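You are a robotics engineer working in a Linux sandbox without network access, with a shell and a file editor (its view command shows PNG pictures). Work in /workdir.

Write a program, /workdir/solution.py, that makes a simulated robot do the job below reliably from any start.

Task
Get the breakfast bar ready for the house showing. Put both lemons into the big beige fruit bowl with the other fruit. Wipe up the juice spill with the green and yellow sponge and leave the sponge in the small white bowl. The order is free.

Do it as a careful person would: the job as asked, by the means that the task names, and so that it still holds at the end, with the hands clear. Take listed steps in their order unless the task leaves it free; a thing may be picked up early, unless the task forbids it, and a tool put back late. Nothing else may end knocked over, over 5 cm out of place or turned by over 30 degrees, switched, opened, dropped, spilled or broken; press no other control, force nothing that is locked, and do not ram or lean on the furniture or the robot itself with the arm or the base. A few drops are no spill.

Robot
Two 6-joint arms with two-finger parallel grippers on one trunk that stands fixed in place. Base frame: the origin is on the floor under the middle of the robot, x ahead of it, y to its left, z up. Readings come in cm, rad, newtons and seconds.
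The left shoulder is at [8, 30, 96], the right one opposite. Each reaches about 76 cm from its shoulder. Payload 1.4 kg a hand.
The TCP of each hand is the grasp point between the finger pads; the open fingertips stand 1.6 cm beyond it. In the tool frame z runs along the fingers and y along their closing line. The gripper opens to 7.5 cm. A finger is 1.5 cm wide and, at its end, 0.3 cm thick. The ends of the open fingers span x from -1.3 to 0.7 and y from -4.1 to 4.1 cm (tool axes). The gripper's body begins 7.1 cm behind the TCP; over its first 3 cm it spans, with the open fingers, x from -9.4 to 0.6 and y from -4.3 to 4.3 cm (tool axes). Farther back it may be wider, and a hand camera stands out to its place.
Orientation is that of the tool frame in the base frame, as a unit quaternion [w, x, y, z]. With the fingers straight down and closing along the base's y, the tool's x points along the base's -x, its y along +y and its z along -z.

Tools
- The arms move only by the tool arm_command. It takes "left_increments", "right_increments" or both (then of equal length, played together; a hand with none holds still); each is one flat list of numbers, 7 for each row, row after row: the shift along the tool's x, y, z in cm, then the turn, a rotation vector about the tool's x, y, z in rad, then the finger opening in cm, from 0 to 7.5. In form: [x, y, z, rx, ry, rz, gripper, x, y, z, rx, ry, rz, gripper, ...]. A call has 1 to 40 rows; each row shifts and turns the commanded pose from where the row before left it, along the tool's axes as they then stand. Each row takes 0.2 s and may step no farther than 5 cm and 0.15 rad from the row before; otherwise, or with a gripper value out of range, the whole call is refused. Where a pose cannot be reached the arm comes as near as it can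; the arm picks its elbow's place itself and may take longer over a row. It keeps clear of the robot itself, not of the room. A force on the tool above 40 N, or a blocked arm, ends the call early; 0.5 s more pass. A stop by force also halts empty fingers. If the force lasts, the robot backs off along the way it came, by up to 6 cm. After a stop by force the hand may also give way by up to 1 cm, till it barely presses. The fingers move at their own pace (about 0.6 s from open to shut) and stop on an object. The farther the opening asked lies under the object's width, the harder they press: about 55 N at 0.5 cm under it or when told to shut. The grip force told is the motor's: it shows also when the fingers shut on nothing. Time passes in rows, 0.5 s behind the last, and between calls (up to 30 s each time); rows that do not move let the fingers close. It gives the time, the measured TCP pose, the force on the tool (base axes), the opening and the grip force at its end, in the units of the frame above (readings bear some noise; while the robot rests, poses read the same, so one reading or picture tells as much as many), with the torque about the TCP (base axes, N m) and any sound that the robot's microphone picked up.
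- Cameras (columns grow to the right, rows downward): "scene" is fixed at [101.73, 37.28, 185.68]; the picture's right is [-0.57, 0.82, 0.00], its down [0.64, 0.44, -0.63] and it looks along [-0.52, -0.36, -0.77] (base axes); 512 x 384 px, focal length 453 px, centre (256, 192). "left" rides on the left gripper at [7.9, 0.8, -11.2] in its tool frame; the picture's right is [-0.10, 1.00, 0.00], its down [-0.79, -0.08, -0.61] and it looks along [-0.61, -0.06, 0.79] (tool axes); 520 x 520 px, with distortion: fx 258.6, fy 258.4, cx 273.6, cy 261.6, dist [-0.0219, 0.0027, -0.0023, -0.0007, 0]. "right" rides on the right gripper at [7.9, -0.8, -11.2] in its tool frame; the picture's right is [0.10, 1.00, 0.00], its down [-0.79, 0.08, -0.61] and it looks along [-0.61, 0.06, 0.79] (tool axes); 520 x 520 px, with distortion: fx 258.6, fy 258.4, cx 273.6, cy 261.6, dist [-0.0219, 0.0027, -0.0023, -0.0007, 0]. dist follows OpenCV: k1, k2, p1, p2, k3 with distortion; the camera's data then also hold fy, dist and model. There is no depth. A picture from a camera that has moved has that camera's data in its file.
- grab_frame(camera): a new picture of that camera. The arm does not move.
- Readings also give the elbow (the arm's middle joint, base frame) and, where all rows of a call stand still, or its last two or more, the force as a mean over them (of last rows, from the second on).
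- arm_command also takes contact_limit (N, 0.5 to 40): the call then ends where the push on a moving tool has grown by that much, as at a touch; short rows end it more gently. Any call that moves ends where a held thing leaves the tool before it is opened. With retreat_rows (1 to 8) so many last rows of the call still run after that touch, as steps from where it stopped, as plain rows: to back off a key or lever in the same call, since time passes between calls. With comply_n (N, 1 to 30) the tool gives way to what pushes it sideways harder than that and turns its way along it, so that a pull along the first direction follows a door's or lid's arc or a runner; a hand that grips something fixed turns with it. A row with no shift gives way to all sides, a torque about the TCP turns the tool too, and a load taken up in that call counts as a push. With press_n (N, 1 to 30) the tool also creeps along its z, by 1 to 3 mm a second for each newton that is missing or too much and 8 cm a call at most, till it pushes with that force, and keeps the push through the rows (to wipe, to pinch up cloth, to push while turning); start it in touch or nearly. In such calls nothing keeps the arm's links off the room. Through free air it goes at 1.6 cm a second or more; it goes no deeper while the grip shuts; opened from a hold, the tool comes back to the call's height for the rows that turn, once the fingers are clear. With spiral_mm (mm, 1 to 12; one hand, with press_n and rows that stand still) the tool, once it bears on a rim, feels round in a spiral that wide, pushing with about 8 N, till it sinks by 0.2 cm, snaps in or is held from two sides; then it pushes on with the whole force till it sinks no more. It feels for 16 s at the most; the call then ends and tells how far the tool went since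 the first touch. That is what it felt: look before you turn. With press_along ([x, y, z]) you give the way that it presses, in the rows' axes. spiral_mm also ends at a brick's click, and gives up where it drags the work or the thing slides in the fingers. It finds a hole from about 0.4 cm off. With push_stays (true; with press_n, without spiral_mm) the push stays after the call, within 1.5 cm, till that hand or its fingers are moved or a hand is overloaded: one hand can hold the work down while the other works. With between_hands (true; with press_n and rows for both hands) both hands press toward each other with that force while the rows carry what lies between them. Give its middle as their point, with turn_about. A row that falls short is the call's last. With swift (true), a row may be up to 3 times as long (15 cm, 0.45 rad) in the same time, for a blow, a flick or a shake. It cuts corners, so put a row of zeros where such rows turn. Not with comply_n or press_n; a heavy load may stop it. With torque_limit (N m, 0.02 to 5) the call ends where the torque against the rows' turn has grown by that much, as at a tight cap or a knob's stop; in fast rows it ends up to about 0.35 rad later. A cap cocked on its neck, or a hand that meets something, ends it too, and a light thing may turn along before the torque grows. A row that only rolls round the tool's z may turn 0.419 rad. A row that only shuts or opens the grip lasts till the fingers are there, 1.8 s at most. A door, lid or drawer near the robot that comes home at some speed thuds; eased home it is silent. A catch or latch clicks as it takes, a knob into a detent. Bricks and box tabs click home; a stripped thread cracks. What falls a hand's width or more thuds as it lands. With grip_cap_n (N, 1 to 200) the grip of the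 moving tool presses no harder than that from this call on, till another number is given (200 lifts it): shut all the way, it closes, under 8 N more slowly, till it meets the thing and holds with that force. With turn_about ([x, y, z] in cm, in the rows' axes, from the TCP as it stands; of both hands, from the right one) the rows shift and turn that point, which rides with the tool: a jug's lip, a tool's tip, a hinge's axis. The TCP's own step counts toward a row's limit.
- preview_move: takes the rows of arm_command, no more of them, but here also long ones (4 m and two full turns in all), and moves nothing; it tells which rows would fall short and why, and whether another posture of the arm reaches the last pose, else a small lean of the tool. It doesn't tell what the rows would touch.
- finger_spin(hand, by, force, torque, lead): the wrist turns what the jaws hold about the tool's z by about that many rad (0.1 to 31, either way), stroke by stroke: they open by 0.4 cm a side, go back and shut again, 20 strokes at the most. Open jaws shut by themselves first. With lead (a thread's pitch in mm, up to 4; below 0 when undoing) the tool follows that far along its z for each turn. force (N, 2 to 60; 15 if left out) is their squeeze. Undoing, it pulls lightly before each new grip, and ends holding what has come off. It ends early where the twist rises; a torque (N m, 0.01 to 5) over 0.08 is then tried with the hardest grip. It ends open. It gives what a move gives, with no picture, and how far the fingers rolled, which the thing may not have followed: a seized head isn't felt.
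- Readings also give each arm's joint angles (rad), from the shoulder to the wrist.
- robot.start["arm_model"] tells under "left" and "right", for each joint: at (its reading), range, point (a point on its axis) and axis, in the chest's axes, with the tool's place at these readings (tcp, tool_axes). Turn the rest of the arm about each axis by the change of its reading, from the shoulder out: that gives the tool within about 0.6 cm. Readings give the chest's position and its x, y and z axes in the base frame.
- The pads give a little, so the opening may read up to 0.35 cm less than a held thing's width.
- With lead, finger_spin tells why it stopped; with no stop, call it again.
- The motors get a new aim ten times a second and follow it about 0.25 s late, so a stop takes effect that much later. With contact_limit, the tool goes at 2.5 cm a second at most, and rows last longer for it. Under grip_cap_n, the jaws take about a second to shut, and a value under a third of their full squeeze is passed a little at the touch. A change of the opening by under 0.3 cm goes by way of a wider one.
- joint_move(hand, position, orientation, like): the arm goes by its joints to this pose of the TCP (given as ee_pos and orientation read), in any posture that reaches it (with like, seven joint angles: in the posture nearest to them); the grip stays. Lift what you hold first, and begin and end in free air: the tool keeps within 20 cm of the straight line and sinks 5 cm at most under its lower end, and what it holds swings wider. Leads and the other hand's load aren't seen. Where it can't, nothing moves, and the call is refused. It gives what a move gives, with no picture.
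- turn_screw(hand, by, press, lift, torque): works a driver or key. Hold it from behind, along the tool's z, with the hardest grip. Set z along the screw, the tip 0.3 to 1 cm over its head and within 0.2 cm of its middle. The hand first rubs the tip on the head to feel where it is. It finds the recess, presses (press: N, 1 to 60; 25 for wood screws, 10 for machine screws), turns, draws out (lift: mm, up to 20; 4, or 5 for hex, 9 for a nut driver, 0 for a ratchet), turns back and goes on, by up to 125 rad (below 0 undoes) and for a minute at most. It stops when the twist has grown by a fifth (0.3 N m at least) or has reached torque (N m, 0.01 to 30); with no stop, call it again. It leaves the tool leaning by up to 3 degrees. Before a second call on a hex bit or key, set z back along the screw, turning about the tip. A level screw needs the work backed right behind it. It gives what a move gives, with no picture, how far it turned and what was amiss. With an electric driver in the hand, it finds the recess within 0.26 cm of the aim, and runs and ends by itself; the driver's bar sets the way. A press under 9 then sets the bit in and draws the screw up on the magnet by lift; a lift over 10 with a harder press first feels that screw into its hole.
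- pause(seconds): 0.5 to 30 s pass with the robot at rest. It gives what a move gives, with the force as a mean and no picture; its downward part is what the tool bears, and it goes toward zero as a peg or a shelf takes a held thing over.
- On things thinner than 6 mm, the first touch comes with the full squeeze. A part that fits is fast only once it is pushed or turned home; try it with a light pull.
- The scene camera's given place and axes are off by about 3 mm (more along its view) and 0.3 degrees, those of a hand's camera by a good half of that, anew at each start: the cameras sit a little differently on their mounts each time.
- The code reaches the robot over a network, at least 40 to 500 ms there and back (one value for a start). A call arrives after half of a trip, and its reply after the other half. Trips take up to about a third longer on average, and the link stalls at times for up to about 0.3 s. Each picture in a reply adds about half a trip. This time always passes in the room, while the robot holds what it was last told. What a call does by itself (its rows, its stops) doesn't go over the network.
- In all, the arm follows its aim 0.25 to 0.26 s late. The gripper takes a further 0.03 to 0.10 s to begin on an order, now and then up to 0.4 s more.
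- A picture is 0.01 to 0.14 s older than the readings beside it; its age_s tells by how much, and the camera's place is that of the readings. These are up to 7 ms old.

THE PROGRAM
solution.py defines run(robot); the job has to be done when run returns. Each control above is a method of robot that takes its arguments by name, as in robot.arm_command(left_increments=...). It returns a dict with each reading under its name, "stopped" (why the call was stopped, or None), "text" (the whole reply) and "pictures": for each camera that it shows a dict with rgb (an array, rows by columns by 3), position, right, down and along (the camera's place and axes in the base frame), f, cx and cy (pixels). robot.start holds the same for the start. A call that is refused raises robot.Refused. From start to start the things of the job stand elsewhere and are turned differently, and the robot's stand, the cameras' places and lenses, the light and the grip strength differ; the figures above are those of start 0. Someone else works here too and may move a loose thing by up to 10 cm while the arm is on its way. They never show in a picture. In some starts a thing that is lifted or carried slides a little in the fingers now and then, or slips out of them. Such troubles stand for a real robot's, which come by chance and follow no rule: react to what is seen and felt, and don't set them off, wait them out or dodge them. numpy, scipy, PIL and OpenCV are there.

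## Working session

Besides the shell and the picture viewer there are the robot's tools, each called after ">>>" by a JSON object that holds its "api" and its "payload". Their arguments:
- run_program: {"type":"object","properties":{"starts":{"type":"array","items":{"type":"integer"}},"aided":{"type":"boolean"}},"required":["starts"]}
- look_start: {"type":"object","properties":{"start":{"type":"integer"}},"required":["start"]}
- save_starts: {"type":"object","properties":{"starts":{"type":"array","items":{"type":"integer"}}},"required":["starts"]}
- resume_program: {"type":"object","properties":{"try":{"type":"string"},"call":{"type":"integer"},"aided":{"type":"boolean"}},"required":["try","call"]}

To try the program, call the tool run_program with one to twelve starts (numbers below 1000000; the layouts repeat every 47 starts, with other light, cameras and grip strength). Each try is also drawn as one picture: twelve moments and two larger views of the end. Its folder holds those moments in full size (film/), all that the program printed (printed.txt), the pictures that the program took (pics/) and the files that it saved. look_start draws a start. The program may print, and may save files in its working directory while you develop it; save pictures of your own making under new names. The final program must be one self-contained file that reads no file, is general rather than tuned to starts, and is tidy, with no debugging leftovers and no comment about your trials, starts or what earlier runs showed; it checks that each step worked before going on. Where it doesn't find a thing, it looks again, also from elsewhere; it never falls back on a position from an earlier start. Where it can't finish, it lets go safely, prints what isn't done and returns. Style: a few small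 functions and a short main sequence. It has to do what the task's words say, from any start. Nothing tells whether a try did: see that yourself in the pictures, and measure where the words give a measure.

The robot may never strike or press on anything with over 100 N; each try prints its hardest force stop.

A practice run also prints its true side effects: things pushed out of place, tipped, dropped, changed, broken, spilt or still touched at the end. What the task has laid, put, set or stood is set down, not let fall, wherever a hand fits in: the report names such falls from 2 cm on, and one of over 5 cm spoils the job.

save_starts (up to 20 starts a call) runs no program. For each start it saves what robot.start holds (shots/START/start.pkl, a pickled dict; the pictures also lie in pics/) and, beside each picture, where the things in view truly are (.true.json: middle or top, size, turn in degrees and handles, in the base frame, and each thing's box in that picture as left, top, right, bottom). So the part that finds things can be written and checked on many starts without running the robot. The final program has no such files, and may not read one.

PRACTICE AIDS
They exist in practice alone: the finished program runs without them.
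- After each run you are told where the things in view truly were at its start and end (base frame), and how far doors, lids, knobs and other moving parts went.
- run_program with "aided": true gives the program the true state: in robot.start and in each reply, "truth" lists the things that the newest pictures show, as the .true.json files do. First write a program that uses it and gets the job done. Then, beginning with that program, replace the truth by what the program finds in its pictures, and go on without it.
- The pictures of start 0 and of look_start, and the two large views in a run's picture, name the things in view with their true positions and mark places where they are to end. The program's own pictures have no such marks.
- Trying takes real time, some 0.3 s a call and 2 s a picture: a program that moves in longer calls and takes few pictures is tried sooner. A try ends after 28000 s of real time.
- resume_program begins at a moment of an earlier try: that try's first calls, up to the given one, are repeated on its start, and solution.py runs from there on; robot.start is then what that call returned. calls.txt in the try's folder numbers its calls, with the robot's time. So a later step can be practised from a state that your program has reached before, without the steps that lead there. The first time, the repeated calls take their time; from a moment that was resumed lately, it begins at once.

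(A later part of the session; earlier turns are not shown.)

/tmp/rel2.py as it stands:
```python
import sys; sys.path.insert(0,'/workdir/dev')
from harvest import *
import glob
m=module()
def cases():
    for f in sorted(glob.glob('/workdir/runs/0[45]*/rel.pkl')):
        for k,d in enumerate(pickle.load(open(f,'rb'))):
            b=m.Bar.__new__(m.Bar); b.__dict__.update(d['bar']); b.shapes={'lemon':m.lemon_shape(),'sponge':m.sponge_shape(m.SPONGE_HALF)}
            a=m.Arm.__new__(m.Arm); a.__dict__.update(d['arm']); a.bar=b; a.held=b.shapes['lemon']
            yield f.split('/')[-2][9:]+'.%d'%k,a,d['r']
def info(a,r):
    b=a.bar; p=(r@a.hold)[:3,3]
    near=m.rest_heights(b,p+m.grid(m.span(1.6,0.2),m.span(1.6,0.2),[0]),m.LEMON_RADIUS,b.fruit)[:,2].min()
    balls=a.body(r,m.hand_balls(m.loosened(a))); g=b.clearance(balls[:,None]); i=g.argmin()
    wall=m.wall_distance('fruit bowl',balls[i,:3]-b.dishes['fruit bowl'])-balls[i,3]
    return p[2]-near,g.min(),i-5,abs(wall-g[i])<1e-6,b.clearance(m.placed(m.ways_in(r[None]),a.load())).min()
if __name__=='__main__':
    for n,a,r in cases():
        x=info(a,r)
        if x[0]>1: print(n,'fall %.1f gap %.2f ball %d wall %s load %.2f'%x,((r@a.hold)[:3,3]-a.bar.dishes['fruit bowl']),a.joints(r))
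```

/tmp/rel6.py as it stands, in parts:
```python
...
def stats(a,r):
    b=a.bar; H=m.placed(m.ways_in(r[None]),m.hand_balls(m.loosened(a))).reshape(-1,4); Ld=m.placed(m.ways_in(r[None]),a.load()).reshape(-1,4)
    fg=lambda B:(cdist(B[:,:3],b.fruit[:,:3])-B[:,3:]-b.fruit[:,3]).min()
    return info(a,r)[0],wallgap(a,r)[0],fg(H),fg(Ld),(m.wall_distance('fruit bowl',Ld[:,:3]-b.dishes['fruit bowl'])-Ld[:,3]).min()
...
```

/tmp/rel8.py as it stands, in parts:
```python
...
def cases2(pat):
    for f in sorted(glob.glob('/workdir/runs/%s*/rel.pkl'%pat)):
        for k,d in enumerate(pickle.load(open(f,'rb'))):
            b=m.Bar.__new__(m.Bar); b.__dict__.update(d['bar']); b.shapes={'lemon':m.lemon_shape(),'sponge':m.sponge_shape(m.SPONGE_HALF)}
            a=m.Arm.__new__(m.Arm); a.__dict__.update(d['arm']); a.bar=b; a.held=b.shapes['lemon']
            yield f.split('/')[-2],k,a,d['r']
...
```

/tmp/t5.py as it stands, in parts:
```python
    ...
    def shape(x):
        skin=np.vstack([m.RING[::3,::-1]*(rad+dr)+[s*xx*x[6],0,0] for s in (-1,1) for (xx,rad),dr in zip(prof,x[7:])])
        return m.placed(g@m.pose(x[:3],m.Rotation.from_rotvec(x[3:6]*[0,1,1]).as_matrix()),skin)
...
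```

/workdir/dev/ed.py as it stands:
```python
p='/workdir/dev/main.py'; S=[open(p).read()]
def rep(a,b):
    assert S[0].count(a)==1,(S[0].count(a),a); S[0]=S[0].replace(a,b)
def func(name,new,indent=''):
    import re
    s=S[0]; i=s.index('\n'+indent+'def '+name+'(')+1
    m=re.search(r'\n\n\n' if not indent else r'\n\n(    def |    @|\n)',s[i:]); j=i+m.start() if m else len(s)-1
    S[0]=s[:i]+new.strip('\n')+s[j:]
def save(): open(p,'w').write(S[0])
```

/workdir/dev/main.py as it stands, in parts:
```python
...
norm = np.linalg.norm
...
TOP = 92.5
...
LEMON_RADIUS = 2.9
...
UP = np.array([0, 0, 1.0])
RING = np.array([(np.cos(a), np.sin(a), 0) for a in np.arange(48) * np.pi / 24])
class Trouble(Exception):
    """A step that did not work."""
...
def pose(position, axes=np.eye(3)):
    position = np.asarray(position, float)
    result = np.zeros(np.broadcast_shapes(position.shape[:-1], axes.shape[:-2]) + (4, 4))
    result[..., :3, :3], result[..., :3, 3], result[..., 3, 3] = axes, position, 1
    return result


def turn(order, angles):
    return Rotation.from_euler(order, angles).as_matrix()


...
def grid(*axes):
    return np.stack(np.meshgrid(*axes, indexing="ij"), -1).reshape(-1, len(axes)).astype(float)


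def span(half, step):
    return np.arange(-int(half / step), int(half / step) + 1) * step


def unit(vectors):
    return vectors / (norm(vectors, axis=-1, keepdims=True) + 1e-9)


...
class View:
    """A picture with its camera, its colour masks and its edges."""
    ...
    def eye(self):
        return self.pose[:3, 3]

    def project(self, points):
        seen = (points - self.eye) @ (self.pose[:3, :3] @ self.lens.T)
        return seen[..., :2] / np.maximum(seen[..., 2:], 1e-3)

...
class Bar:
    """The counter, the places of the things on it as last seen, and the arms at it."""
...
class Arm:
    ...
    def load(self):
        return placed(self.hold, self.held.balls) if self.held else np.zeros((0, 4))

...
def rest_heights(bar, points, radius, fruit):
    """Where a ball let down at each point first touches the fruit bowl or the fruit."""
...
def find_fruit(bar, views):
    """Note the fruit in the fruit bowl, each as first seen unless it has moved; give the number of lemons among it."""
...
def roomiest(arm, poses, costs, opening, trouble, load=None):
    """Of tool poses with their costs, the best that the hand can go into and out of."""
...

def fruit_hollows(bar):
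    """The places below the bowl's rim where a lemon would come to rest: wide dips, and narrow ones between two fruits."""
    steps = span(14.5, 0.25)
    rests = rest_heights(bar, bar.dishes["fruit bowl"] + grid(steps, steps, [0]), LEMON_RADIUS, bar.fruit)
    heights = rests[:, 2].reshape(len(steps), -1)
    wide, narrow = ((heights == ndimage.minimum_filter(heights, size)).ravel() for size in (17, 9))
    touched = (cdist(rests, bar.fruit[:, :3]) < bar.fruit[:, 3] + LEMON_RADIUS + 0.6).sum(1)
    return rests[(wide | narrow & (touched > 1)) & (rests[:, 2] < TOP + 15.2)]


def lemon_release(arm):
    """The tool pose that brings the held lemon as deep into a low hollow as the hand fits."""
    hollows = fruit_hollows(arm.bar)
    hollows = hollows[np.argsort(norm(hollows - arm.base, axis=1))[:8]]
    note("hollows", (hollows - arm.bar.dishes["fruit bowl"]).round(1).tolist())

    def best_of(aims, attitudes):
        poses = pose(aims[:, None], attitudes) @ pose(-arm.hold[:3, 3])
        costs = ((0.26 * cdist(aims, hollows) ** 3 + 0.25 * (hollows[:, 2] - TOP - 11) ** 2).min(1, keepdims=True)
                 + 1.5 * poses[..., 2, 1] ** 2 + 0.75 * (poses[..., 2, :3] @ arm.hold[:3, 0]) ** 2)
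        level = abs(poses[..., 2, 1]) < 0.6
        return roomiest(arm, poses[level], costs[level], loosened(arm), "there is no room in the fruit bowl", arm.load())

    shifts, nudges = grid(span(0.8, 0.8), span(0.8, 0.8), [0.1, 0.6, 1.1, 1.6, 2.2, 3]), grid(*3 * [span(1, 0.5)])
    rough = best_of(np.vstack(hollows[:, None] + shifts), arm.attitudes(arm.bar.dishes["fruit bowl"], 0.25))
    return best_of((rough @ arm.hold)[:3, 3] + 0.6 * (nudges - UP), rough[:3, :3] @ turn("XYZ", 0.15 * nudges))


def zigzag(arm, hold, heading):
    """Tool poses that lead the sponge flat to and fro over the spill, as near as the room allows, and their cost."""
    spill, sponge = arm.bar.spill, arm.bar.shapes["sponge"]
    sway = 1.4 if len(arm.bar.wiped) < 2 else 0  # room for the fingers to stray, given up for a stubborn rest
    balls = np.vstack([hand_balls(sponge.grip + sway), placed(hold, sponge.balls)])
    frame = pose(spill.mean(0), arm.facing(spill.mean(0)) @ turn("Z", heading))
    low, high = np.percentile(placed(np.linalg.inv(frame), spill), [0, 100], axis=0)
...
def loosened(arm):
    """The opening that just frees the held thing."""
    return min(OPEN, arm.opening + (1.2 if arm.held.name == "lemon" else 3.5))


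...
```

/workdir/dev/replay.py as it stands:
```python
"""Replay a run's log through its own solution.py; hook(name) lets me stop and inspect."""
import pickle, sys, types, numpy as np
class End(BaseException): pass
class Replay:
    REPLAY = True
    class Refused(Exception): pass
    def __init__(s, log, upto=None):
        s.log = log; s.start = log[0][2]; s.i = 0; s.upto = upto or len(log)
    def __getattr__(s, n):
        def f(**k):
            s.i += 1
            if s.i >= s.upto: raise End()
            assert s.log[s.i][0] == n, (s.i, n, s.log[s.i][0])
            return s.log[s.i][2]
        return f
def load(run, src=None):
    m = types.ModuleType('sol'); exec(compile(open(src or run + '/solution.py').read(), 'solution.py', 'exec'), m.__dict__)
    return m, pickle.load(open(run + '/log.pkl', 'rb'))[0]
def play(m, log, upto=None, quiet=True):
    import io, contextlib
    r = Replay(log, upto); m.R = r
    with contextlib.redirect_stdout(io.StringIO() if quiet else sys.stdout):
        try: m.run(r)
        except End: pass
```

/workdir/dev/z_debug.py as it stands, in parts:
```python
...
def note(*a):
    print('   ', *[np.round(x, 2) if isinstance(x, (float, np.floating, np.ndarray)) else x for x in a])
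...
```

View /tmp/m.png

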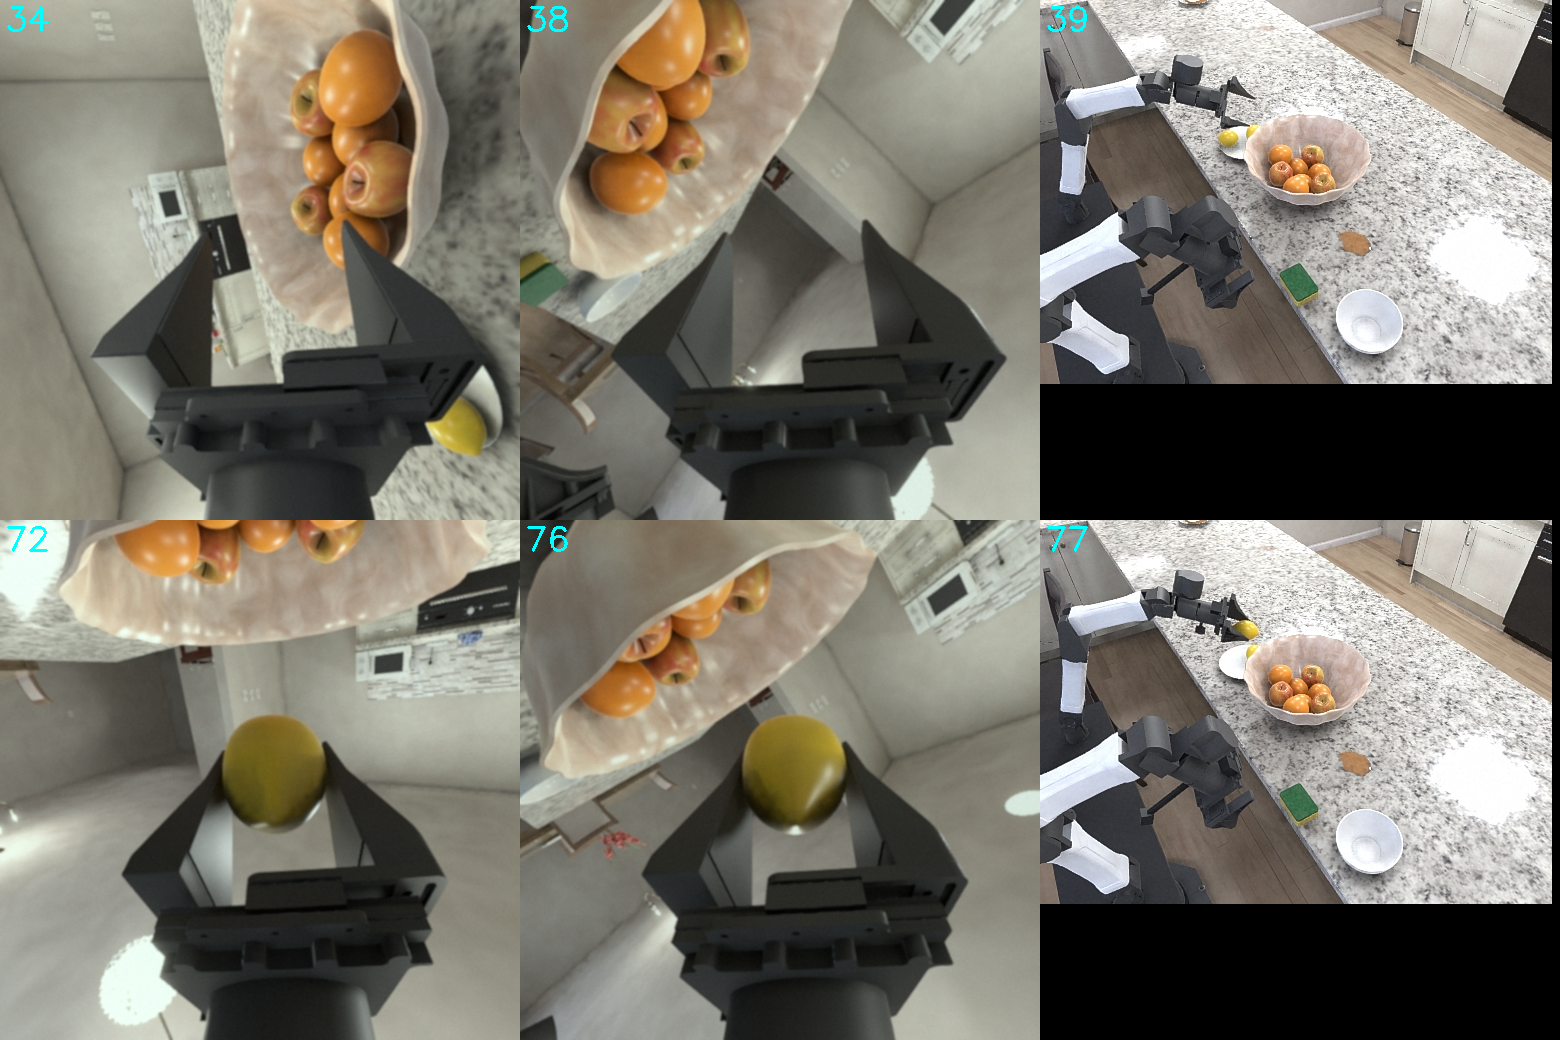

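```bash
cd /workdir; nproc; cat /tmp/rel4.py | head -40; cat > /tmp/rel12.py <<'E'
import sys; sys.path.insert(0,'/workdir/dev')
from harvest import *
import io,contextlib
run=sys.argv[1]
m,log=load('/workdir/runs/'+run)
f0=m.lemon_release; out=[]; g0=m.find_fruit; V=[]
class Stop(BaseException): pass
def g(bar,views):
    V.append(([dict(v.__dict__) for v in views],{k:copy.deepcopy(v) for k,v in bar.__dict__.items() if k not in('robot','arms','arm','scene','shapes')}))
    return g0(bar,views)
m.find_fruit=g
def f(arm):
    b=arm.bar
    out.append(dict(r=np.eye(4),arm={k:copy.deepcopy(v) for k,v in arm.__dict__.items() if k not in('robot','bar','held')},bar={k:copy.deepcopy(v) for k,v in b.__dict__.items() if k not in('robot','arms','arm','scene','shapes')}))
    if len(out)==2: raise Stop
    return f0(arm)
m.lemon_release=f
try:
    with contextlib.redirect_stdout(io.StringIO()): play(m,log)
except Stop: pass
pickle.dump(out,open('/workdir/runs/'+run+'/rel.pkl','wb')); pickle.dump(V,open('/tmp/V.pkl','wb')); print(run,len(out))
E
time python /tmp/rel12.py 060_start893090; sed -n 70,84p runs/060_start893090/printed.txt | cut -c1-200; ls runs/*/rel.pkl | wc -l
```

```text
2
import sys; sys.path.insert(0,'/tmp')
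from rel2 import *
def wallgap(a,r):
    balls=a.body(m.ways_in(r[None]),m.hand_balls(m.loosened(a)))
    g=(m.wall_distance('fruit bowl',balls[...,:3]-a.bar.dishes['fruit bowl'])-balls[...,3]).min((0,1))
    return g.min(),g.argmin()-5
if __name__=='__main__':
  for n,a,r in cases():
    x=info(a,r)
    print(n.ljust(9),a.bar.dishes['fruit bowl'][:2].round(0),'fall %.1f gap %.2f ball %d wall %s load %.2f'%x,'wallgap %.2f %d'%wallgap(a,r),((r@a.hold)[:3,3]-a.bar.dishes['fruit bowl']).round(1),a.joints(r)[2].round(2),r[:3,2])
060_start893090 2
    ===== put_away_lemons
    look [ 71.91  -4.17 101.92] side [-0.8   0.07  0.6 ] -0.41
#26 l n=9 t=59.9 [57.72, 1.94, 114.62] F[5.3, -1.2, 4.4] o=7.51 g=0.0 
    q [-0.4   0.5   0.99  0.66 -0.1   1.66] true [ 56.32   1.06 117.19] lag [ 0.01  0.22 -0.14]
#27 pause t=61.0 o=7.51 g=0.0 o=7.51 g=0.0
#28 grab_frame {'camera': 'left'}
    jump [ 0.04 -0.02 -0.02] [ 0.4 -1.2 -0.2 -5.5  1.2 -1.4] [-2.4 -1.3 -0.5  0.   0.1  0.1] [0. 0. 0. 0. 0. 0.]
    look [ 71.91  -4.17 101.92] side [-0.58  0.66  0.49] -0.3
#29 l n=21 t=67.1 [61.45, 8.64, 117.27] F[5.2, -2.0, 5.4] o=7.51 g=0.0 
    q [-0.39  0.57  0.74  0.68 -0.11 -0.83] true [ 59.88   7.82 120.31] lag [ 0.01 -0.08 -0.22]
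#30 pause t=68.2 o=7.51 g=0.1 o=7.51 g=0.1
#31 grab_frame {'camera': 'left'}
    jump [ 0.   -0.   -0.04] [ 0.4 -1.2 -0.2 -5.5  1.2 -1.4] [-2.4 -1.3 -0.5  0.   0.1  0.1] [0. 0. 0. 0. 0. 0.]
#32 grab_frame {'camera': 'scene'}
    dish fruit bowl [72.23 -4.   92.5 ] 0.75 3
39
real	0m34.988s
user	0m28.402s
sys	0m7.517s
```

```bash
cd /workdir; cat /tmp/rel2.py | head -30; cat > /tmp/v1.py <<'E'
import sys; sys.path.insert(0,'/tmp')
from rel8 import *
import cv2
V=pickle.load(open('/tmp/V.pkl','rb'))
vs,bd=V[0]
views=[]
for d in vs:
    v=m.View.__new__(m.View); v.__dict__.update(d); views.append(v)
b=m.Bar.__new__(m.Bar); b.__dict__.update(bd)
true=np.array([[63.98,-10.9,101.6],[63.98,-1.3,100.68],[77.58,0.7,99.98],[67.58,4.7,102.08],[67.98,-6.9,97.9],[75.98,-6.1,97.67],[72.78,-12.5,99.94],[71.58,-0.5,96.9]])
ims=[]
for v in views:
    im=np.zeros((520,520,3),np.uint8); p=v.rgb.copy(); p[~v.masks['fruit']]//=2; im[:p.shape[0],:p.shape[1]]=p
    for c in true:
        s=m.unit(c-v.eye); a=m.unit(np.cross(s,v.pose[:3,0])); ring=3.65*(m.RING[:,:1]*a+m.RING[:,1:2]*np.cross(s,a))
        cv2.polylines(im,[v.project(c+ring).astype(np.int32)],True,(0,255,255),1)
    ims.append(im)
cv2.imwrite('/tmp/m.png',np.hstack(ims)[...,::-1])
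m.note=lambda *a: print(*a)
f0=m.find_balls
m.find_balls=lambda bar,views,mask,mid,r,ls: f0(bar,views,mask,mid,r,ls if mask=='lemon' else -0.1)
m.find_fruit(b,views)
E
python /tmp/v1.py
```

```text
import sys; sys.path.insert(0,'/workdir/dev')
from harvest import *
import glob
m=module()
def cases():
    for f in sorted(glob.glob('/workdir/runs/0[45]*/rel.pkl')):
        for k,d in enumerate(pickle.load(open(f,'rb'))):
            b=m.Bar.__new__(m.Bar); b.__dict__.update(d['bar']); b.shapes={'lemon':m.lemon_shape(),'sponge':m.sponge_shape(m.SPONGE_HALF)}
            a=m.Arm.__new__(m.Arm); a.__dict__.update(d['arm']); a.bar=b; a.held=b.shapes['lemon']
            yield f.split('/')[-2][9:]+'.%d'%k,a,d['r']
def info(a,r):
    b=a.bar; p=(r@a.hold)[:3,3]
    near=m.rest_heights(b,p+m.grid(m.span(1.6,0.2),m.span(1.6,0.2),[0]),m.LEMON_RADIUS,b.fruit)[:,2].min()
    balls=a.body(r,m.hand_balls(m.loosened(a))); g=b.clearance(balls[:,None]); i=g.argmin()
    wall=m.wall_distance('fruit bowl',balls[i,:3]-b.dishes['fruit bowl'])-balls[i,3]
    return p[2]-near,g.min(),i-5,abs(wall-g[i])<1e-6,b.clearance(m.placed(m.ways_in(r[None]),a.load())).min()
if __name__=='__main__':
    for n,a,r in cases():
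        x=info(a,r)
        if x[0]>1: print(n,'fall %.1f gap %.2f ball %d wall %s load %.2f'%x,((r@a.hold)[:3,3]-a.bar.dishes['fruit bowl']),a.joints(r))
ball fruit [ 65.11 -10.97 101.82] 0.46183379516811857
ball fruit [77.51  0.63 99.98] 0.2841852781898116
ball fruit [75.91 -6.17 98.37] 0.24758103237760545
ball fruit [ 68.31   5.03 102.16] 0.22029439212135962
ball fruit [69.51 -6.17 98.3 ] 0.1925207621908956
ball fruit [ 73.51 -12.17 100.4 ] 0.1809179423001778
ball fruit [66.31 -0.97 99.45] 0.10127365222950993
ball fruit [71.91  0.63 97.2 ] -0.03737302390111917
```

View /tmp/m.png

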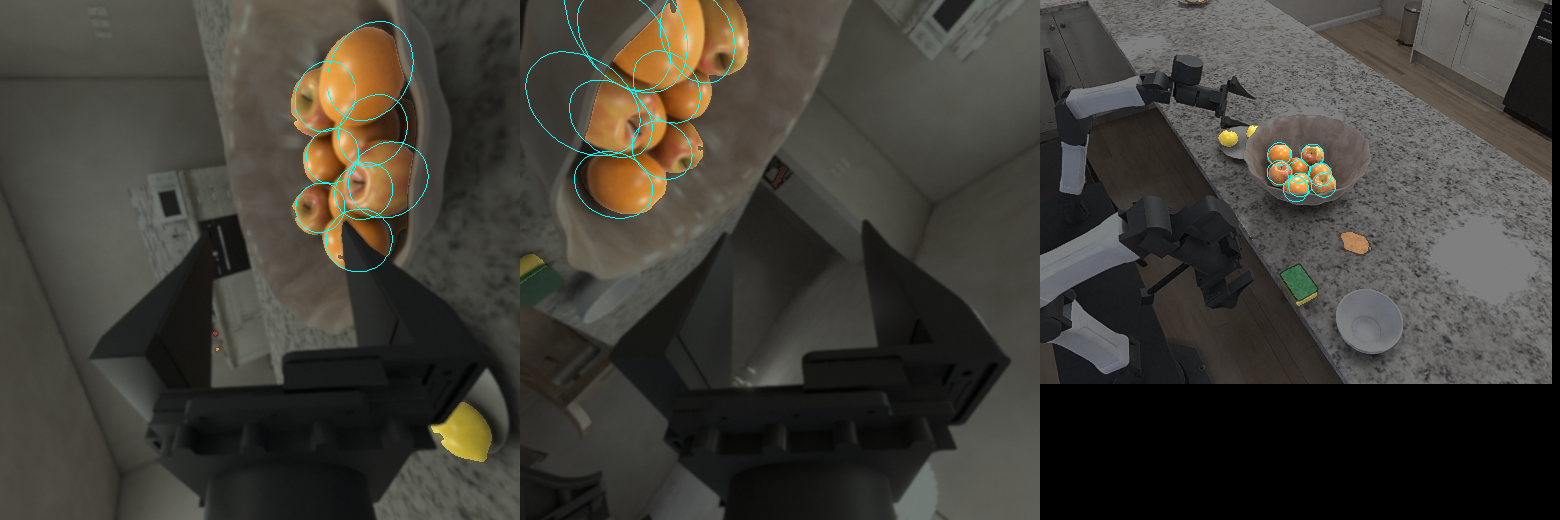

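```bash
cd /workdir/dev; cp main.py old/main_060.py; cat > /tmp/e.py <<'E'
from ed import *
func('fruit_hollows','''def fruit_hollows(bar):
    """The places below the bowl's rim where a lemon would come to rest: wide dips, and narrow ones between two fruits."""
    steps = span(14.5, 0.25)
    rests = rest_heights(bar, bar.dishes["fruit bowl"] + grid(steps, steps, [0]), LEMON_RADIUS, bar.fruit)
    heights = rests[:, 2].reshape(len(steps), -1)
    wide, narrow = ((heights == ndimage.minimum_filter(heights, size)).ravel() for size in (17, 9))
    touched = (cdist(rests, bar.fruit[:, :3]) < bar.fruit[:, 3] + LEMON_RADIUS + 0.6).sum(1)
    return rests[(wide | narrow & (touched > 1)) & (rests[:, 2] < TOP + 15.2)]


def fruit_slopes(bar):
    """The places below the bowl's rim where a lemon would touch down on the wall or the fruit."""
    rests = rest_heights(bar, bar.dishes["fruit bowl"] + grid(span(14.5, 1), span(14.5, 1), [0]), LEMON_RADIUS, bar.fruit)
    return rests[rests[:, 2] < TOP + 15.2]
''')
func('lemon_release','''def lemon_release(arm):
    """The tool pose that brings the held lemon as deep into a low hollow as the hand fits, or else low onto a slope."""
    def nearest(points, count):
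        return points[np.argsort(norm(points - arm.base, axis=1))[:count]]

    def best_of(rests, aims, attitudes):
        poses = pose(aims[:, None], attitudes) @ pose(-arm.hold[:3, 3])
        costs = ((0.26 * cdist(aims, rests) ** 3 + 0.25 * (rests[:, 2] - TOP - 11) ** 2).min(1, keepdims=True)
                 + 1.5 * poses[..., 2, 1] ** 2 + 0.75 * (poses[..., 2, :3] @ arm.hold[:3, 0]) ** 2)
        level = abs(poses[..., 2, 1]) < 0.6
        return roomiest(arm, poses[level], costs[level], loosened(arm), "there is no room in the fruit bowl", arm.load())

    shifts, nudges = grid(span(0.8, 0.8), span(0.8, 0.8), [0.1, 0.6, 1.1, 1.6, 2.2, 3]), grid(*3 * [span(1, 0.5)])
    attitudes = arm.attitudes(arm.bar.dishes["fruit bowl"], 0.25)
    try:
        places = nearest(fruit_hollows(arm.bar), 8)
        note("hollows", (places - arm.bar.dishes["fruit bowl"]).round(1).tolist())
        rough = best_of(places, (places[:, None] + shifts).reshape(-1, 3), attitudes)
    except Trouble:
        places = nearest(fruit_slopes(arm.bar), 150)
        note("slopes")
        rough = best_of(places, np.vstack([places + lift * UP for lift in (0.1, 1, 2)]), attitudes)
    return best_of(places, (rough @ arm.hold)[:3, 3] + 0.6 * (nudges - UP), rough[:3, :3] @ turn("XYZ", 0.15 * nudges))
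''')
save()
E
PYTHONPATH=. python /tmp/e.py; sed -n 85,110p main.py; cat > /tmp/rel13.py <<'E'
import sys,time; sys.path.insert(0,'/tmp')
from rel8 import *
N=[]
m.note=lambda *a: N.append(a[0])
def roll(b,p):
    p=p.copy()
    for _ in range(60):
        c=m.rest_heights(b,p+m.grid(m.span(0.5,0.125),m.span(0.5,0.125),[0]),m.LEMON_RADIUS,b.fruit); n=c[c[:,2].argmin()]
        if np.linalg.norm((n-p)[:2])<0.01: return n
        p=n
    return p
def show(tag,a,true):
    c=a.bar.dishes['fruit bowl']; N.clear(); t=time.time()
    try: r=m.lemon_release(a)
    except m.Trouble: print(tag,'NO ROOM',flush=True); return
    f=a.bar.fruit; a.bar.fruit=true; p=(r@a.hold)[:3,3]; e=roll(a.bar,p); s=stats(a,r); a.bar.fruit=f
    print(c[:2].round(0),tag,'SLOPE' if 'slopes' in N else '     ',(p-c).round(1),'->',(e-c).round(1),'fall %.1f wall %.1f hand-fruit %.1f load-fruit %.1f t %.1f'%(p[2]-e[2],s[1],s[2],s[3],time.time()-t),flush=True)
if __name__=='__main__':
  if sys.argv[1]=='a':
    true=np.insert(np.array([[63.98,-10.9,101.6],[63.98,-1.3,100.68],[77.58,0.7,99.98],[67.58,4.7,102.08],[67.98,-6.9,97.9],[75.98,-6.1,97.67],[72.78,-12.5,99.94],[71.58,-0.5,96.9]])+[0.5,0,0],3,3.65,1)
    for run,k,a,r in cases2('060_start893090'): show(run+str(k),a,true)
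  C=[c for c in cases2('05') if c[2].bar.dishes['fruit bowl'][0]>70]
  C.sort(key=lambda c:c[2].bar.dishes['fruit bowl'][1])
  for run,k,a,r in C[:12][sys.argv[1]=='a'::2]:
    true=a.bar.fruit.copy(); c=a.bar.dishes['fruit bowl']
    for name,at in (('apple',[-8,2.8]),('orange',[-4.4,8.8])):
        i=np.linalg.norm(true[:,:2]-c[:2]-at,axis=1).argmin(); a.bar.fruit=np.delete(true,i,0); show(run[4:]+' %d no '%k+name,a,true)
E
cd ..; (OMP_NUM_THREADS=1 timeout 200 python /tmp/rel13.py a > /tmp/oa.txt &  OMP_NUM_THREADS=1 timeout 200 python /tmp/rel13.py b > /tmp/ob.txt; wait); cat /tmp/oa.txt /tmp/ob.txt
```

```text
def grid(*axes):
    return np.stack(np.meshgrid(*axes, indexing="ij"), -1).reshape(-1, len(axes)).astype(float)


def span(half, step):
    return np.arange(-int(half / step), int(half / step) + 1) * step


def unit(vectors):
    return vectors / (norm(vectors, axis=-1, keepdims=True) + 1e-9)


def lack(values, wanted):
    return np.maximum(wanted - values, 0)


def cheapest(costs, trouble):
    """The indices of the choices with a finite cost, cheapest first."""
    if not np.isfinite(costs).any():
        raise Trouble(trouble)
    return np.argsort(costs)[:np.isfinite(costs).sum()]


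def barred(impossible):
    return np.where(impossible, np.inf, 0)

[72. -4.] 060_start8930900 SLOPE [-7.6  5.6 14.4] -> [-10.    7.7  11.8] fall 2.6 wall 0.7 hand-fruit 0.3 load-fruit 0.2 t 5.8
[72. -4.] 060_start8930901 SLOPE [-7.6  5.  14.1] -> [-10.    7.8  11.7] fall 2.3 wall 0.5 hand-fruit 0.2 load-fruit -0.3 t 4.2
[72. -4.] start14660 1 no apple SLOPE [-6.7  6.  14.7] -> [-4.5 -0.6  4.3] fall 10.4 wall 0.9 hand-fruit 0.4 load-fruit -3.2 t 4.3
[72. -4.] start14660 1 no orange SLOPE [-11.4  -2.4  14.6] -> [-4.4 -0.7  4.3] fall 10.3 wall 0.5 hand-fruit 0.4 load-fruit 0.7 t 4.3
[72. -4.] start56772 1 no apple SLOPE [-11.3  -3.4  15.5] -> [-12.2  -1.4  11.1] fall 4.4 wall 0.7 hand-fruit 0.4 load-fruit 0.9 t 3.2
[72. -4.] start56772 1 no orange       [-11.2  -2.1  14.1] -> [-12.2  -1.4  11. ] fall 3.1 wall -0.1 hand-fruit -0.3 load-fruit 0.4 t 1.5
[72. -4.] start235184 1 no apple       [-5.8 12.8 15.7] -> [-6.6 12.1 14. ] fall 1.7 wall 0.7 hand-fruit 0.4 load-fruit 1.4 t 2.3
[72. -4.] start235184 1 no orange       [-11.2  -1.5  13.6] -> [-12.3  -1.2  11.2] fall 2.4 wall -0.2 hand-fruit -0.2 load-fruit 0.1 t 2.0
[73. -3.] start43 1 no apple       [-6.7 12.6 16.1] -> [-7.  12.1 14.5] fall 1.6 wall 0.4 hand-fruit 0.2 load-fruit 1.3 t 1.8
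[73. -3.] start43 1 no orange       [-11.7  -3.   14.6] -> [-12.6  -3.   12.3] fall 2.3 wall 0.2 hand-fruit 0.6 load-fruit 0.6 t 1.5
[71.  0.] start45 1 no apple       [-5.7 12.8 15.7] -> [-6.6 12.2 14.4] fall 1.3 wall 0.4 hand-fruit 0.1 load-fruit 1.1 t 1.5
[71.  0.] start45 1 no orange       [-11.5  -2.6  12.3] -> [-11.6  -2.4  10.5] fall 1.8 wall -0.0 hand-fruit -0.3 load-fruit -0.1 t 2.2
[72.  1.] start195335 1 no apple       [-5.2 12.6 15.2] -> [-6.2 12.2 13.8] fall 1.4 wall 0.3 hand-fruit -0.0 load-fruit 0.9 t 2.4
[72.  1.] start195335 1 no orange       [-11.   -2.1  12.4] -> [-11.6  -1.6  10.4] fall 2.0 wall 0.1 hand-fruit -0.2 load-fruit -0.4 t 2.2
[72. -4.] start14660 0 no apple SLOPE [-7.6  6.6 14.8] -> [-9.7  7.5 11.1] fall 3.7 wall 0.8 hand-fruit 1.0 load-fruit 0.7 t 5.9
[72. -4.] start14660 0 no orange SLOPE [-8.   3.  14.9] -> [-9.6  7.5 11. ] fall 3.9 wall 0.8 hand-fruit 2.3 load-fruit 1.0 t 4.3
[72. -4.] start56772 0 no apple SLOPE [-7.   5.7 15. ] -> [-10.1   7.4  11.6] fall 3.5 wall 0.7 hand-fruit 0.9 load-fruit 0.9 t 4.2
[72. -4.] start56772 0 no orange SLOPE [-8.   3.7 14.9] -> [-10.1   7.4  11.6] fall 3.3 wall 0.7 hand-fruit 1.8 load-fruit 0.9 t 5.3
[72. -4.] start235184 0 no apple SLOPE [-7.   5.  14.7] -> [0.9 0.  9.7] fall 5.0 wall 0.5 hand-fruit 0.6 load-fruit 0.2 t 4.1
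[72. -4.] start235184 0 no orange SLOPE [-6.7  6.6 14.9] -> [-10.2   8.   12.3] fall 2.6 wall 0.6 hand-fruit 0.8 load-fruit -0.1 t 4.6
[73. -3.] start43 0 no apple SLOPE [-7.   5.4 15. ] -> [-9.8  7.9 11.5] fall 3.5 wall 0.7 hand-fruit 0.8 load-fruit 0.8 t 4.0
[73. -3.] start43 0 no orange SLOPE [-7.  5. 15.] -> [-9.8  7.9 11.5] fall 3.6 wall 0.8 hand-fruit 0.8 load-fruit 0.9 t 4.0
[71.  0.] start45 0 no apple SLOPE [-8.   5.4 13.3] -> [-9.8  7.4 11. ] fall 2.2 wall 0.7 hand-fruit -0.2 load-fruit -0.1 t 4.3
[71.  0.] start45 0 no orange       [-11.5  -1.7  12.7] -> [-11.7  -1.5  10.4] fall 2.3 wall 0.3 hand-fruit 0.1 load-fruit -0.4 t 2.2
[72.  1.] start195335 0 no apple SLOPE [-9.7 -1.  13.3] -> [-11.8  -1.2  10.6] fall 2.7 wall 0.9 hand-fruit 0.2 load-fruit -0.1 t 5.0
[72.  1.] start195335 0 no orange       [-11.5  -1.2  12.5] -> [-11.8  -1.2  10.6] fall 1.9 wall 0.2 hand-fruit -0.1 load-fruit -0.3 t 2.5
```

```bash
cd /workdir/dev; cat > /tmp/e.py <<'E'
from ed import *
func('fruit_slopes','''def wall_rests(bar):
    """The places where a lemon would touch the fruit bowl's wall, level with the upper fruit."""
    rests = rest_heights(bar, bar.dishes["fruit bowl"] + grid(span(15, 0.8), span(15, 0.8), [0]), LEMON_RADIUS, [])
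    return rests[abs(rests[:, 2] - TOP - 12) < 2.5]
''')
rep('or else low onto a slope.','or else low beside the wall.')
rep('places = nearest(fruit_slopes(arm.bar), 150)','places = nearest(wall_rests(arm.bar), 100)')
rep('for lift in (0.1, 1, 2)]','for lift in range(1, 6)]')
save()
E
PYTHONPATH=. python /tmp/e.py; cd ..; (OMP_NUM_THREADS=1 timeout 200 python /tmp/rel13.py a > /tmp/oa.txt &  OMP_NUM_THREADS=1 timeout 200 python /tmp/rel13.py b > /tmp/ob.txt; wait); cat /tmp/oa.txt /tmp/ob.txt
```

```text
[72. -4.] 060_start8930900 SLOPE [-7.8 10.6 15. ] -> [-10.    7.7  11.8] fall 3.3 wall 0.6 hand-fruit 1.6 load-fruit 0.1 t 6.5
[72. -4.] 060_start8930901 SLOPE [-7.8 10.6 15. ] -> [-10.    7.7  11.8] fall 3.3 wall 0.6 hand-fruit 1.6 load-fruit 0.1 t 4.3
[72. -4.] start14660 1 no apple SLOPE [-12.    4.   14.7] -> [-4.5  0.   4.3] fall 10.4 wall 0.4 hand-fruit -2.2 load-fruit -1.6 t 3.9
[72. -4.] start14660 1 no orange SLOPE [-13.4  -2.6  15.5] -> [-4.4 -0.6  4.3] fall 11.2 wall 0.8 hand-fruit 2.8 load-fruit 2.2 t 4.1
[72. -4.] start56772 1 no apple SLOPE [-13.1  -2.6  15.5] -> [-12.1  -1.5  11. ] fall 4.5 wall 0.6 hand-fruit 2.2 load-fruit 2.0 t 4.1
[72. -4.] start56772 1 no orange       [-11.2  -2.1  14.1] -> [-12.2  -1.4  11. ] fall 3.1 wall -0.1 hand-fruit -0.3 load-fruit 0.4 t 1.7
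[72. -4.] start235184 1 no apple       [-5.8 12.8 15.7] -> [-6.6 12.1 14. ] fall 1.7 wall 0.7 hand-fruit 0.4 load-fruit 1.4 t 2.4
[72. -4.] start235184 1 no orange       [-11.2  -1.5  13.6] -> [-12.3  -1.2  11.2] fall 2.4 wall -0.2 hand-fruit -0.2 load-fruit 0.1 t 1.6
[73. -3.] start43 1 no apple       [-6.7 12.6 16.1] -> [-7.  12.1 14.5] fall 1.6 wall 0.4 hand-fruit 0.2 load-fruit 1.3 t 1.8
[73. -3.] start43 1 no orange       [-11.7  -3.   14.6] -> [-12.6  -3.   12.3] fall 2.3 wall 0.2 hand-fruit 0.6 load-fruit 0.6 t 1.7
[71.  0.] start45 1 no apple       [-5.7 12.8 15.7] -> [-6.6 12.2 14.4] fall 1.3 wall 0.4 hand-fruit 0.1 load-fruit 1.1 t 1.6
[71.  0.] start45 1 no orange       [-11.5  -2.6  12.3] -> [-11.6  -2.4  10.5] fall 1.8 wall -0.0 hand-fruit -0.3 load-fruit -0.1 t 2.0
[72.  1.] start195335 1 no apple       [-5.2 12.6 15.2] -> [-6.2 12.2 13.8] fall 1.4 wall 0.3 hand-fruit -0.0 load-fruit 0.9 t 2.5
[72.  1.] start195335 1 no orange       [-11.   -2.1  12.4] -> [-11.6  -1.6  10.4] fall 2.0 wall 0.1 hand-fruit -0.2 load-fruit -0.4 t 2.2
[72. -4.] start14660 0 no apple SLOPE [-12.    5.6  15.6] -> [-9.6  7.5 11.1] fall 4.5 wall 0.6 hand-fruit 4.1 load-fruit 3.2 t 6.2
[72. -4.] start14660 0 no orange SLOPE [-12.    5.6  15.6] -> [-9.6  7.5 11.1] fall 4.5 wall 0.6 hand-fruit 4.1 load-fruit 3.2 t 4.6
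[72. -4.] start56772 0 no apple SLOPE [-12.3   5.6  15.9] -> [-10.2   7.5  11.7] fall 4.2 wall 0.7 hand-fruit 3.9 load-fruit 3.1 t 4.1
[72. -4.] start56772 0 no orange SLOPE [-12.3   5.6  15.9] -> [-10.2   7.5  11.7] fall 4.2 wall 0.7 hand-fruit 3.9 load-fruit 3.1 t 4.6
[72. -4.] start235184 0 no apple SLOPE [-12.    5.3  15.9] -> [-10.2   7.9  12.3] fall 3.6 wall 0.6 hand-fruit 3.5 load-fruit 2.3 t 4.7
[72. -4.] start235184 0 no orange SLOPE [-12.    5.3  15.9] -> [-10.2   7.9  12.3] fall 3.6 wall 0.6 hand-fruit 3.5 load-fruit 2.3 t 5.0
[73. -3.] start43 0 no apple SLOPE [-12.3   5.3  15.9] -> [-9.8  7.8 11.5] fall 4.4 wall 0.6 hand-fruit 4.2 load-fruit 2.8 t 4.6
[73. -3.] start43 0 no orange SLOPE [-12.3   5.3  15.9] -> [-9.8  7.8 11.5] fall 4.4 wall 0.6 hand-fruit 4.2 load-fruit 2.8 t 4.3
[71.  0.] start45 0 no apple SLOPE [-12.3  -3.8  14.3] -> [-11.7  -1.6  10.4] fall 3.9 wall 0.9 hand-fruit 1.0 load-fruit -0.1 t 4.9
[71.  0.] start45 0 no orange       [-11.5  -1.7  12.7] -> [-11.7  -1.5  10.4] fall 2.3 wall 0.3 hand-fruit 0.1 load-fruit -0.4 t 2.3
[72.  1.] start195335 0 no apple SLOPE [-12.   -3.2  14. ] -> [-11.8  -1.3  10.5] fall 3.5 wall 0.8 hand-fruit 1.8 load-fruit -0.3 t 5.7
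[72.  1.] start195335 0 no orange       [-11.5  -1.2  12.5] -> [-11.8  -1.2  10.6] fall 1.9 wall 0.2 hand-fruit -0.1 load-fruit -0.3 t 2.2
```

```bash
cd /workdir/dev; cp old/main_060.py main.py; cat > /tmp/e.py <<'E'
from ed import *
func('lemon_release','''def lemon_release(arm):
    """The tool pose that brings the held lemon as deep as the hand fits: into a low hollow, or else down the near wall."""
    def best_of(rests, aims, attitudes):
        poses = pose(aims[:, None], attitudes) @ pose(-arm.hold[:3, 3])
        costs = ((0.26 * cdist(aims, rests) ** 3 + 0.25 * (rests[:, 2] - TOP - 11) ** 2).min(1, keepdims=True)
                 + 1.5 * poses[..., 2, 1] ** 2 + 0.75 * (poses[..., 2, :3] @ arm.hold[:3, 0]) ** 2)
        level = abs(poses[..., 2, 1]) < 0.6
        return roomiest(arm, poses[level], costs[level], loosened(arm), trouble, arm.load())

    foot, trouble = arm.bar.dishes["fruit bowl"], "there is no room in the fruit bowl"
    shifts, nudges = grid(span(0.8, 0.8), span(0.8, 0.8), [0.1, 0.6, 1.1, 1.6, 2.2, 3]), grid(*3 * [span(1, 0.5)])
    on_wall = [rest_heights(arm.bar, foot + radius * RING, LEMON_RADIUS, []) for radius in (12.4, 13, 13.6)]
    for rests in fruit_hollows(arm.bar), *on_wall:
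        rests = rests[np.argsort(norm(rests - arm.base, axis=1))[:10]]
        note("hollows", (rests - foot).round(1).tolist())
        with suppress(Trouble):
            rough = best_of(rests, np.vstack(rests[:, None] + shifts), arm.attitudes(foot, 0.25))
            return best_of(rests, (rough @ arm.hold)[:3, 3] + 0.6 * (nudges - UP), rough[:3, :3] @ turn("XYZ", 0.15 * nudges))
    raise Trouble(trouble)
''')
save()
E
PYTHONPATH=. python /tmp/e.py; cd ..; sed -i "s/'SLOPE' if 'slopes' in N else '     '/'try%d'%N.count('hollows')/" /tmp/rel13.py; (OMP_NUM_THREADS=1 timeout 200 python /tmp/rel13.py a > /tmp/oa.txt &  OMP_NUM_THREADS=1 timeout 200 python /tmp/rel13.py b > /tmp/ob.txt; wait); cat /tmp/oa.txt /tmp/ob.txt
```

```text
[72. -4.] 060_start8930900 try2 [-11.2  -1.8  12.9] -> [-11.6  -1.8  10.4] fall 2.5 wall -0.1 hand-fruit -0.3 load-fruit 0.1 t 7.1
[72. -4.] 060_start8930901 try2 [-11.2  -1.8  12.9] -> [-11.6  -1.8  10.4] fall 2.5 wall -0.1 hand-fruit -0.3 load-fruit 0.1 t 5.7
[72. -4.] start14660 1 no apple try2 [-9.6  5.7 13.5] -> [-4.4 -0.7  4.3] fall 9.2 wall -0.1 hand-fruit -1.0 load-fruit -4.6 t 6.7
[72. -4.] start14660 1 no orange try2 [-12.3  -1.   13.4] -> [-4.4 -0.6  4.3] fall 9.1 wall -0.3 hand-fruit -0.6 load-fruit 1.0 t 6.2
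[72. -4.] start56772 1 no apple try3 [-12.6  -1.9  14.6] -> [-12.1  -1.5  11. ] fall 3.6 wall -0.1 hand-fruit 1.4 load-fruit 1.4 t 9.4
[72. -4.] start56772 1 no orange try1 [-11.2  -2.1  14.1] -> [-12.2  -1.4  11. ] fall 3.1 wall -0.1 hand-fruit -0.3 load-fruit 0.4 t 1.8
[72. -4.] start235184 1 no apple try1 [-5.8 12.8 15.7] -> [-6.6 12.1 14. ] fall 1.7 wall 0.7 hand-fruit 0.4 load-fruit 1.4 t 2.0
[72. -4.] start235184 1 no orange try1 [-11.2  -1.5  13.6] -> [-12.3  -1.2  11.2] fall 2.4 wall -0.2 hand-fruit -0.2 load-fruit 0.1 t 2.2
[73. -3.] start43 1 no apple try1 [-6.7 12.6 16.1] -> [-7.  12.1 14.5] fall 1.6 wall 0.4 hand-fruit 0.2 load-fruit 1.3 t 2.3
[73. -3.] start43 1 no orange try1 [-11.7  -3.   14.6] -> [-12.6  -3.   12.3] fall 2.3 wall 0.2 hand-fruit 0.6 load-fruit 0.6 t 1.9
[71.  0.] start45 1 no apple try1 [-5.7 12.8 15.7] -> [-6.6 12.2 14.4] fall 1.3 wall 0.4 hand-fruit 0.1 load-fruit 1.1 t 2.5
[71.  0.] start45 1 no orange try1 [-11.5  -2.6  12.3] -> [-11.6  -2.4  10.5] fall 1.8 wall -0.0 hand-fruit -0.3 load-fruit -0.1 t 2.9
[72.  1.] start195335 1 no apple try1 [-5.2 12.6 15.2] -> [-6.2 12.2 13.8] fall 1.4 wall 0.3 hand-fruit -0.0 load-fruit 0.9 t 2.7
[72.  1.] start195335 1 no orange try1 [-11.   -2.1  12.4] -> [-11.6  -1.6  10.4] fall 2.0 wall 0.1 hand-fruit -0.2 load-fruit -0.4 t 2.5
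[72. -4.] start14660 0 no apple try2 [-9.9  5.4 13.5] -> [-9.7  7.5 11.1] fall 2.4 wall -0.4 hand-fruit 1.0 load-fruit 0.5 t 7.4
[72. -4.] start14660 0 no orange try2 [-5.4 10.2 13.5] -> [-9.7  7.5 11. ] fall 2.5 wall -0.1 hand-fruit -1.3 load-fruit -2.1 t 6.5
[72. -4.] start56772 0 no apple try2 [-11.4   3.2  13.7] -> [-12.5   3.2  12.2] fall 1.5 wall -0.3 hand-fruit 1.3 load-fruit 0.5 t 6.1
[72. -4.] start56772 0 no orange try2 [-11.4   3.2  13.7] -> [-12.5   3.2  12.2] fall 1.5 wall -0.3 hand-fruit 1.3 load-fruit 0.5 t 6.4
[72. -4.] start235184 0 no apple try2 [-9.3  6.8 14. ] -> [-10.2   7.9  12.3] fall 1.7 wall -0.2 hand-fruit 0.2 load-fruit 0.3 t 6.3
[72. -4.] start235184 0 no orange try2 [-9.3  6.8 14. ] -> [-10.2   7.9  12.3] fall 1.7 wall -0.2 hand-fruit 0.2 load-fruit 0.3 t 6.1
[73. -3.] start43 0 no apple try3 [-12.1   3.1  14.6] -> [-11.8  -1.4  10.6] fall 4.0 wall 0.1 hand-fruit 1.4 load-fruit 1.5 t 11.6
[73. -3.] start43 0 no orange try3 [-12.1   3.1  14.6] -> [-11.8  -1.4  10.6] fall 4.0 wall 0.1 hand-fruit 1.4 load-fruit 1.5 t 14.5
[71.  0.] start45 0 no apple try2 [-11.2  -1.3  12.4] -> [-11.7  -1.6  10.4] fall 2.0 wall 0.2 hand-fruit -0.4 load-fruit -0.3 t 8.4
[71.  0.] start45 0 no orange try1 [-11.5  -1.7  12.7] -> [-11.7  -1.5  10.4] fall 2.3 wall 0.3 hand-fruit 0.1 load-fruit -0.4 t 2.9
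[72.  1.] start195335 0 no apple try2 [-11.2  -1.3  12.4] -> [-11.8  -1.2  10.6] fall 1.8 wall 0.3 hand-fruit -0.3 load-fruit -0.5 t 8.0
[72.  1.] start195335 0 no orange try1 [-11.5  -1.2  12.5] -> [-11.8  -1.2  10.6] fall 1.9 wall 0.2 hand-fruit -0.1 load-fruit -0.3 t 2.8
```

```bash
cd /workdir/dev; cat > /tmp/e.py <<'E'
from ed import *
rep('axis=1))[:10]]','axis=1))[:8]]')
save()
E
PYTHONPATH=. python /tmp/e.py; cd ..; cat dev/build.sh; dev/build.sh; OMP_NUM_THREADS=1 timeout 25 python /tmp/rel13.py a; ls runs | sed 's/.*start//' | sort -un > /tmp/tried.txt; python -c "
t=set(int(x) for x in open('/tmp/tried.txt') if x.strip().isdigit())
for l in (43,45,3):
    print(l,[n for n in (l+47*k for k in (1234,7777,15151,20202,3131)) if n not in t])
print([(n,n%47,n in t) for n in (572089, 979190, 443994, 744695, 245154, 102099, 395888, 651246, 73985, 356744, 677464, 270848, 604670, 220282, 26484, 798917, 603546, 224155, 60073, 977817, 613272, 587041)])
"
```

```text
#!/bin/bash
cd /workdir
if [ "$1" = final ]; then grep -v -E '^\s*note\(' dev/main.py > solution.py; else cat dev/main.py dev/z_debug.py > solution.py; fi
python -m py_compile solution.py && python -m pyflakes solution.py 2>/dev/null; wc -l solution.py
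1276 solution.py
[72. -4.] 060_start8930900 try2 [-10.2   4.8  13.5] -> [-10.    7.8  11.7] fall 1.8 wall -0.3 hand-fruit 1.0 load-fruit -0.4 t 6.6
[72. -4.] 060_start8930901 try2 [-10.2   4.8  13.5] -> [-10.    7.8  11.7] fall 1.8 wall -0.3 hand-fruit 1.0 load-fruit -0.4 t 6.3
[72. -4.] start14660 1 no apple try2 [-9.6  5.7 13.5] -> [-4.4 -0.7  4.3] fall 9.2 wall -0.1 hand-fruit -1.0 load-fruit -4.6 t 5.6
[72. -4.] start14660 1 no orange try2 [-13.1   0.2  13.7] -> [-4.5 -0.4  4.3] fall 9.4 wall -0.2 hand-fruit -0.1 load-fruit 1.6 t 5.4
43 [58041, 365562, 712140, 949537, 147200]
45 [58043, 365564, 712142, 949539, 147202]
3 [58001, 365522, 712100, 949497, 147160]
[(572089, 5, False), (979190, 39, False), (443994, 32, False), (744695, 27, False), (245154, 2, False), (102099, 15, False), (395888, 7, False), (651246, 14, False), (73985, 7, False), (356744, 14, False), (677464, 6, False), (270848, 34, False), (604670, 15, False), (220282, 40, False), (26484, 23, False), (798917, 11, False), (603546, 19, False), (224155, 12, False), (60073, 7, False), (977817, 29, False), (613272, 16, False), (587041, 11, False)]
```

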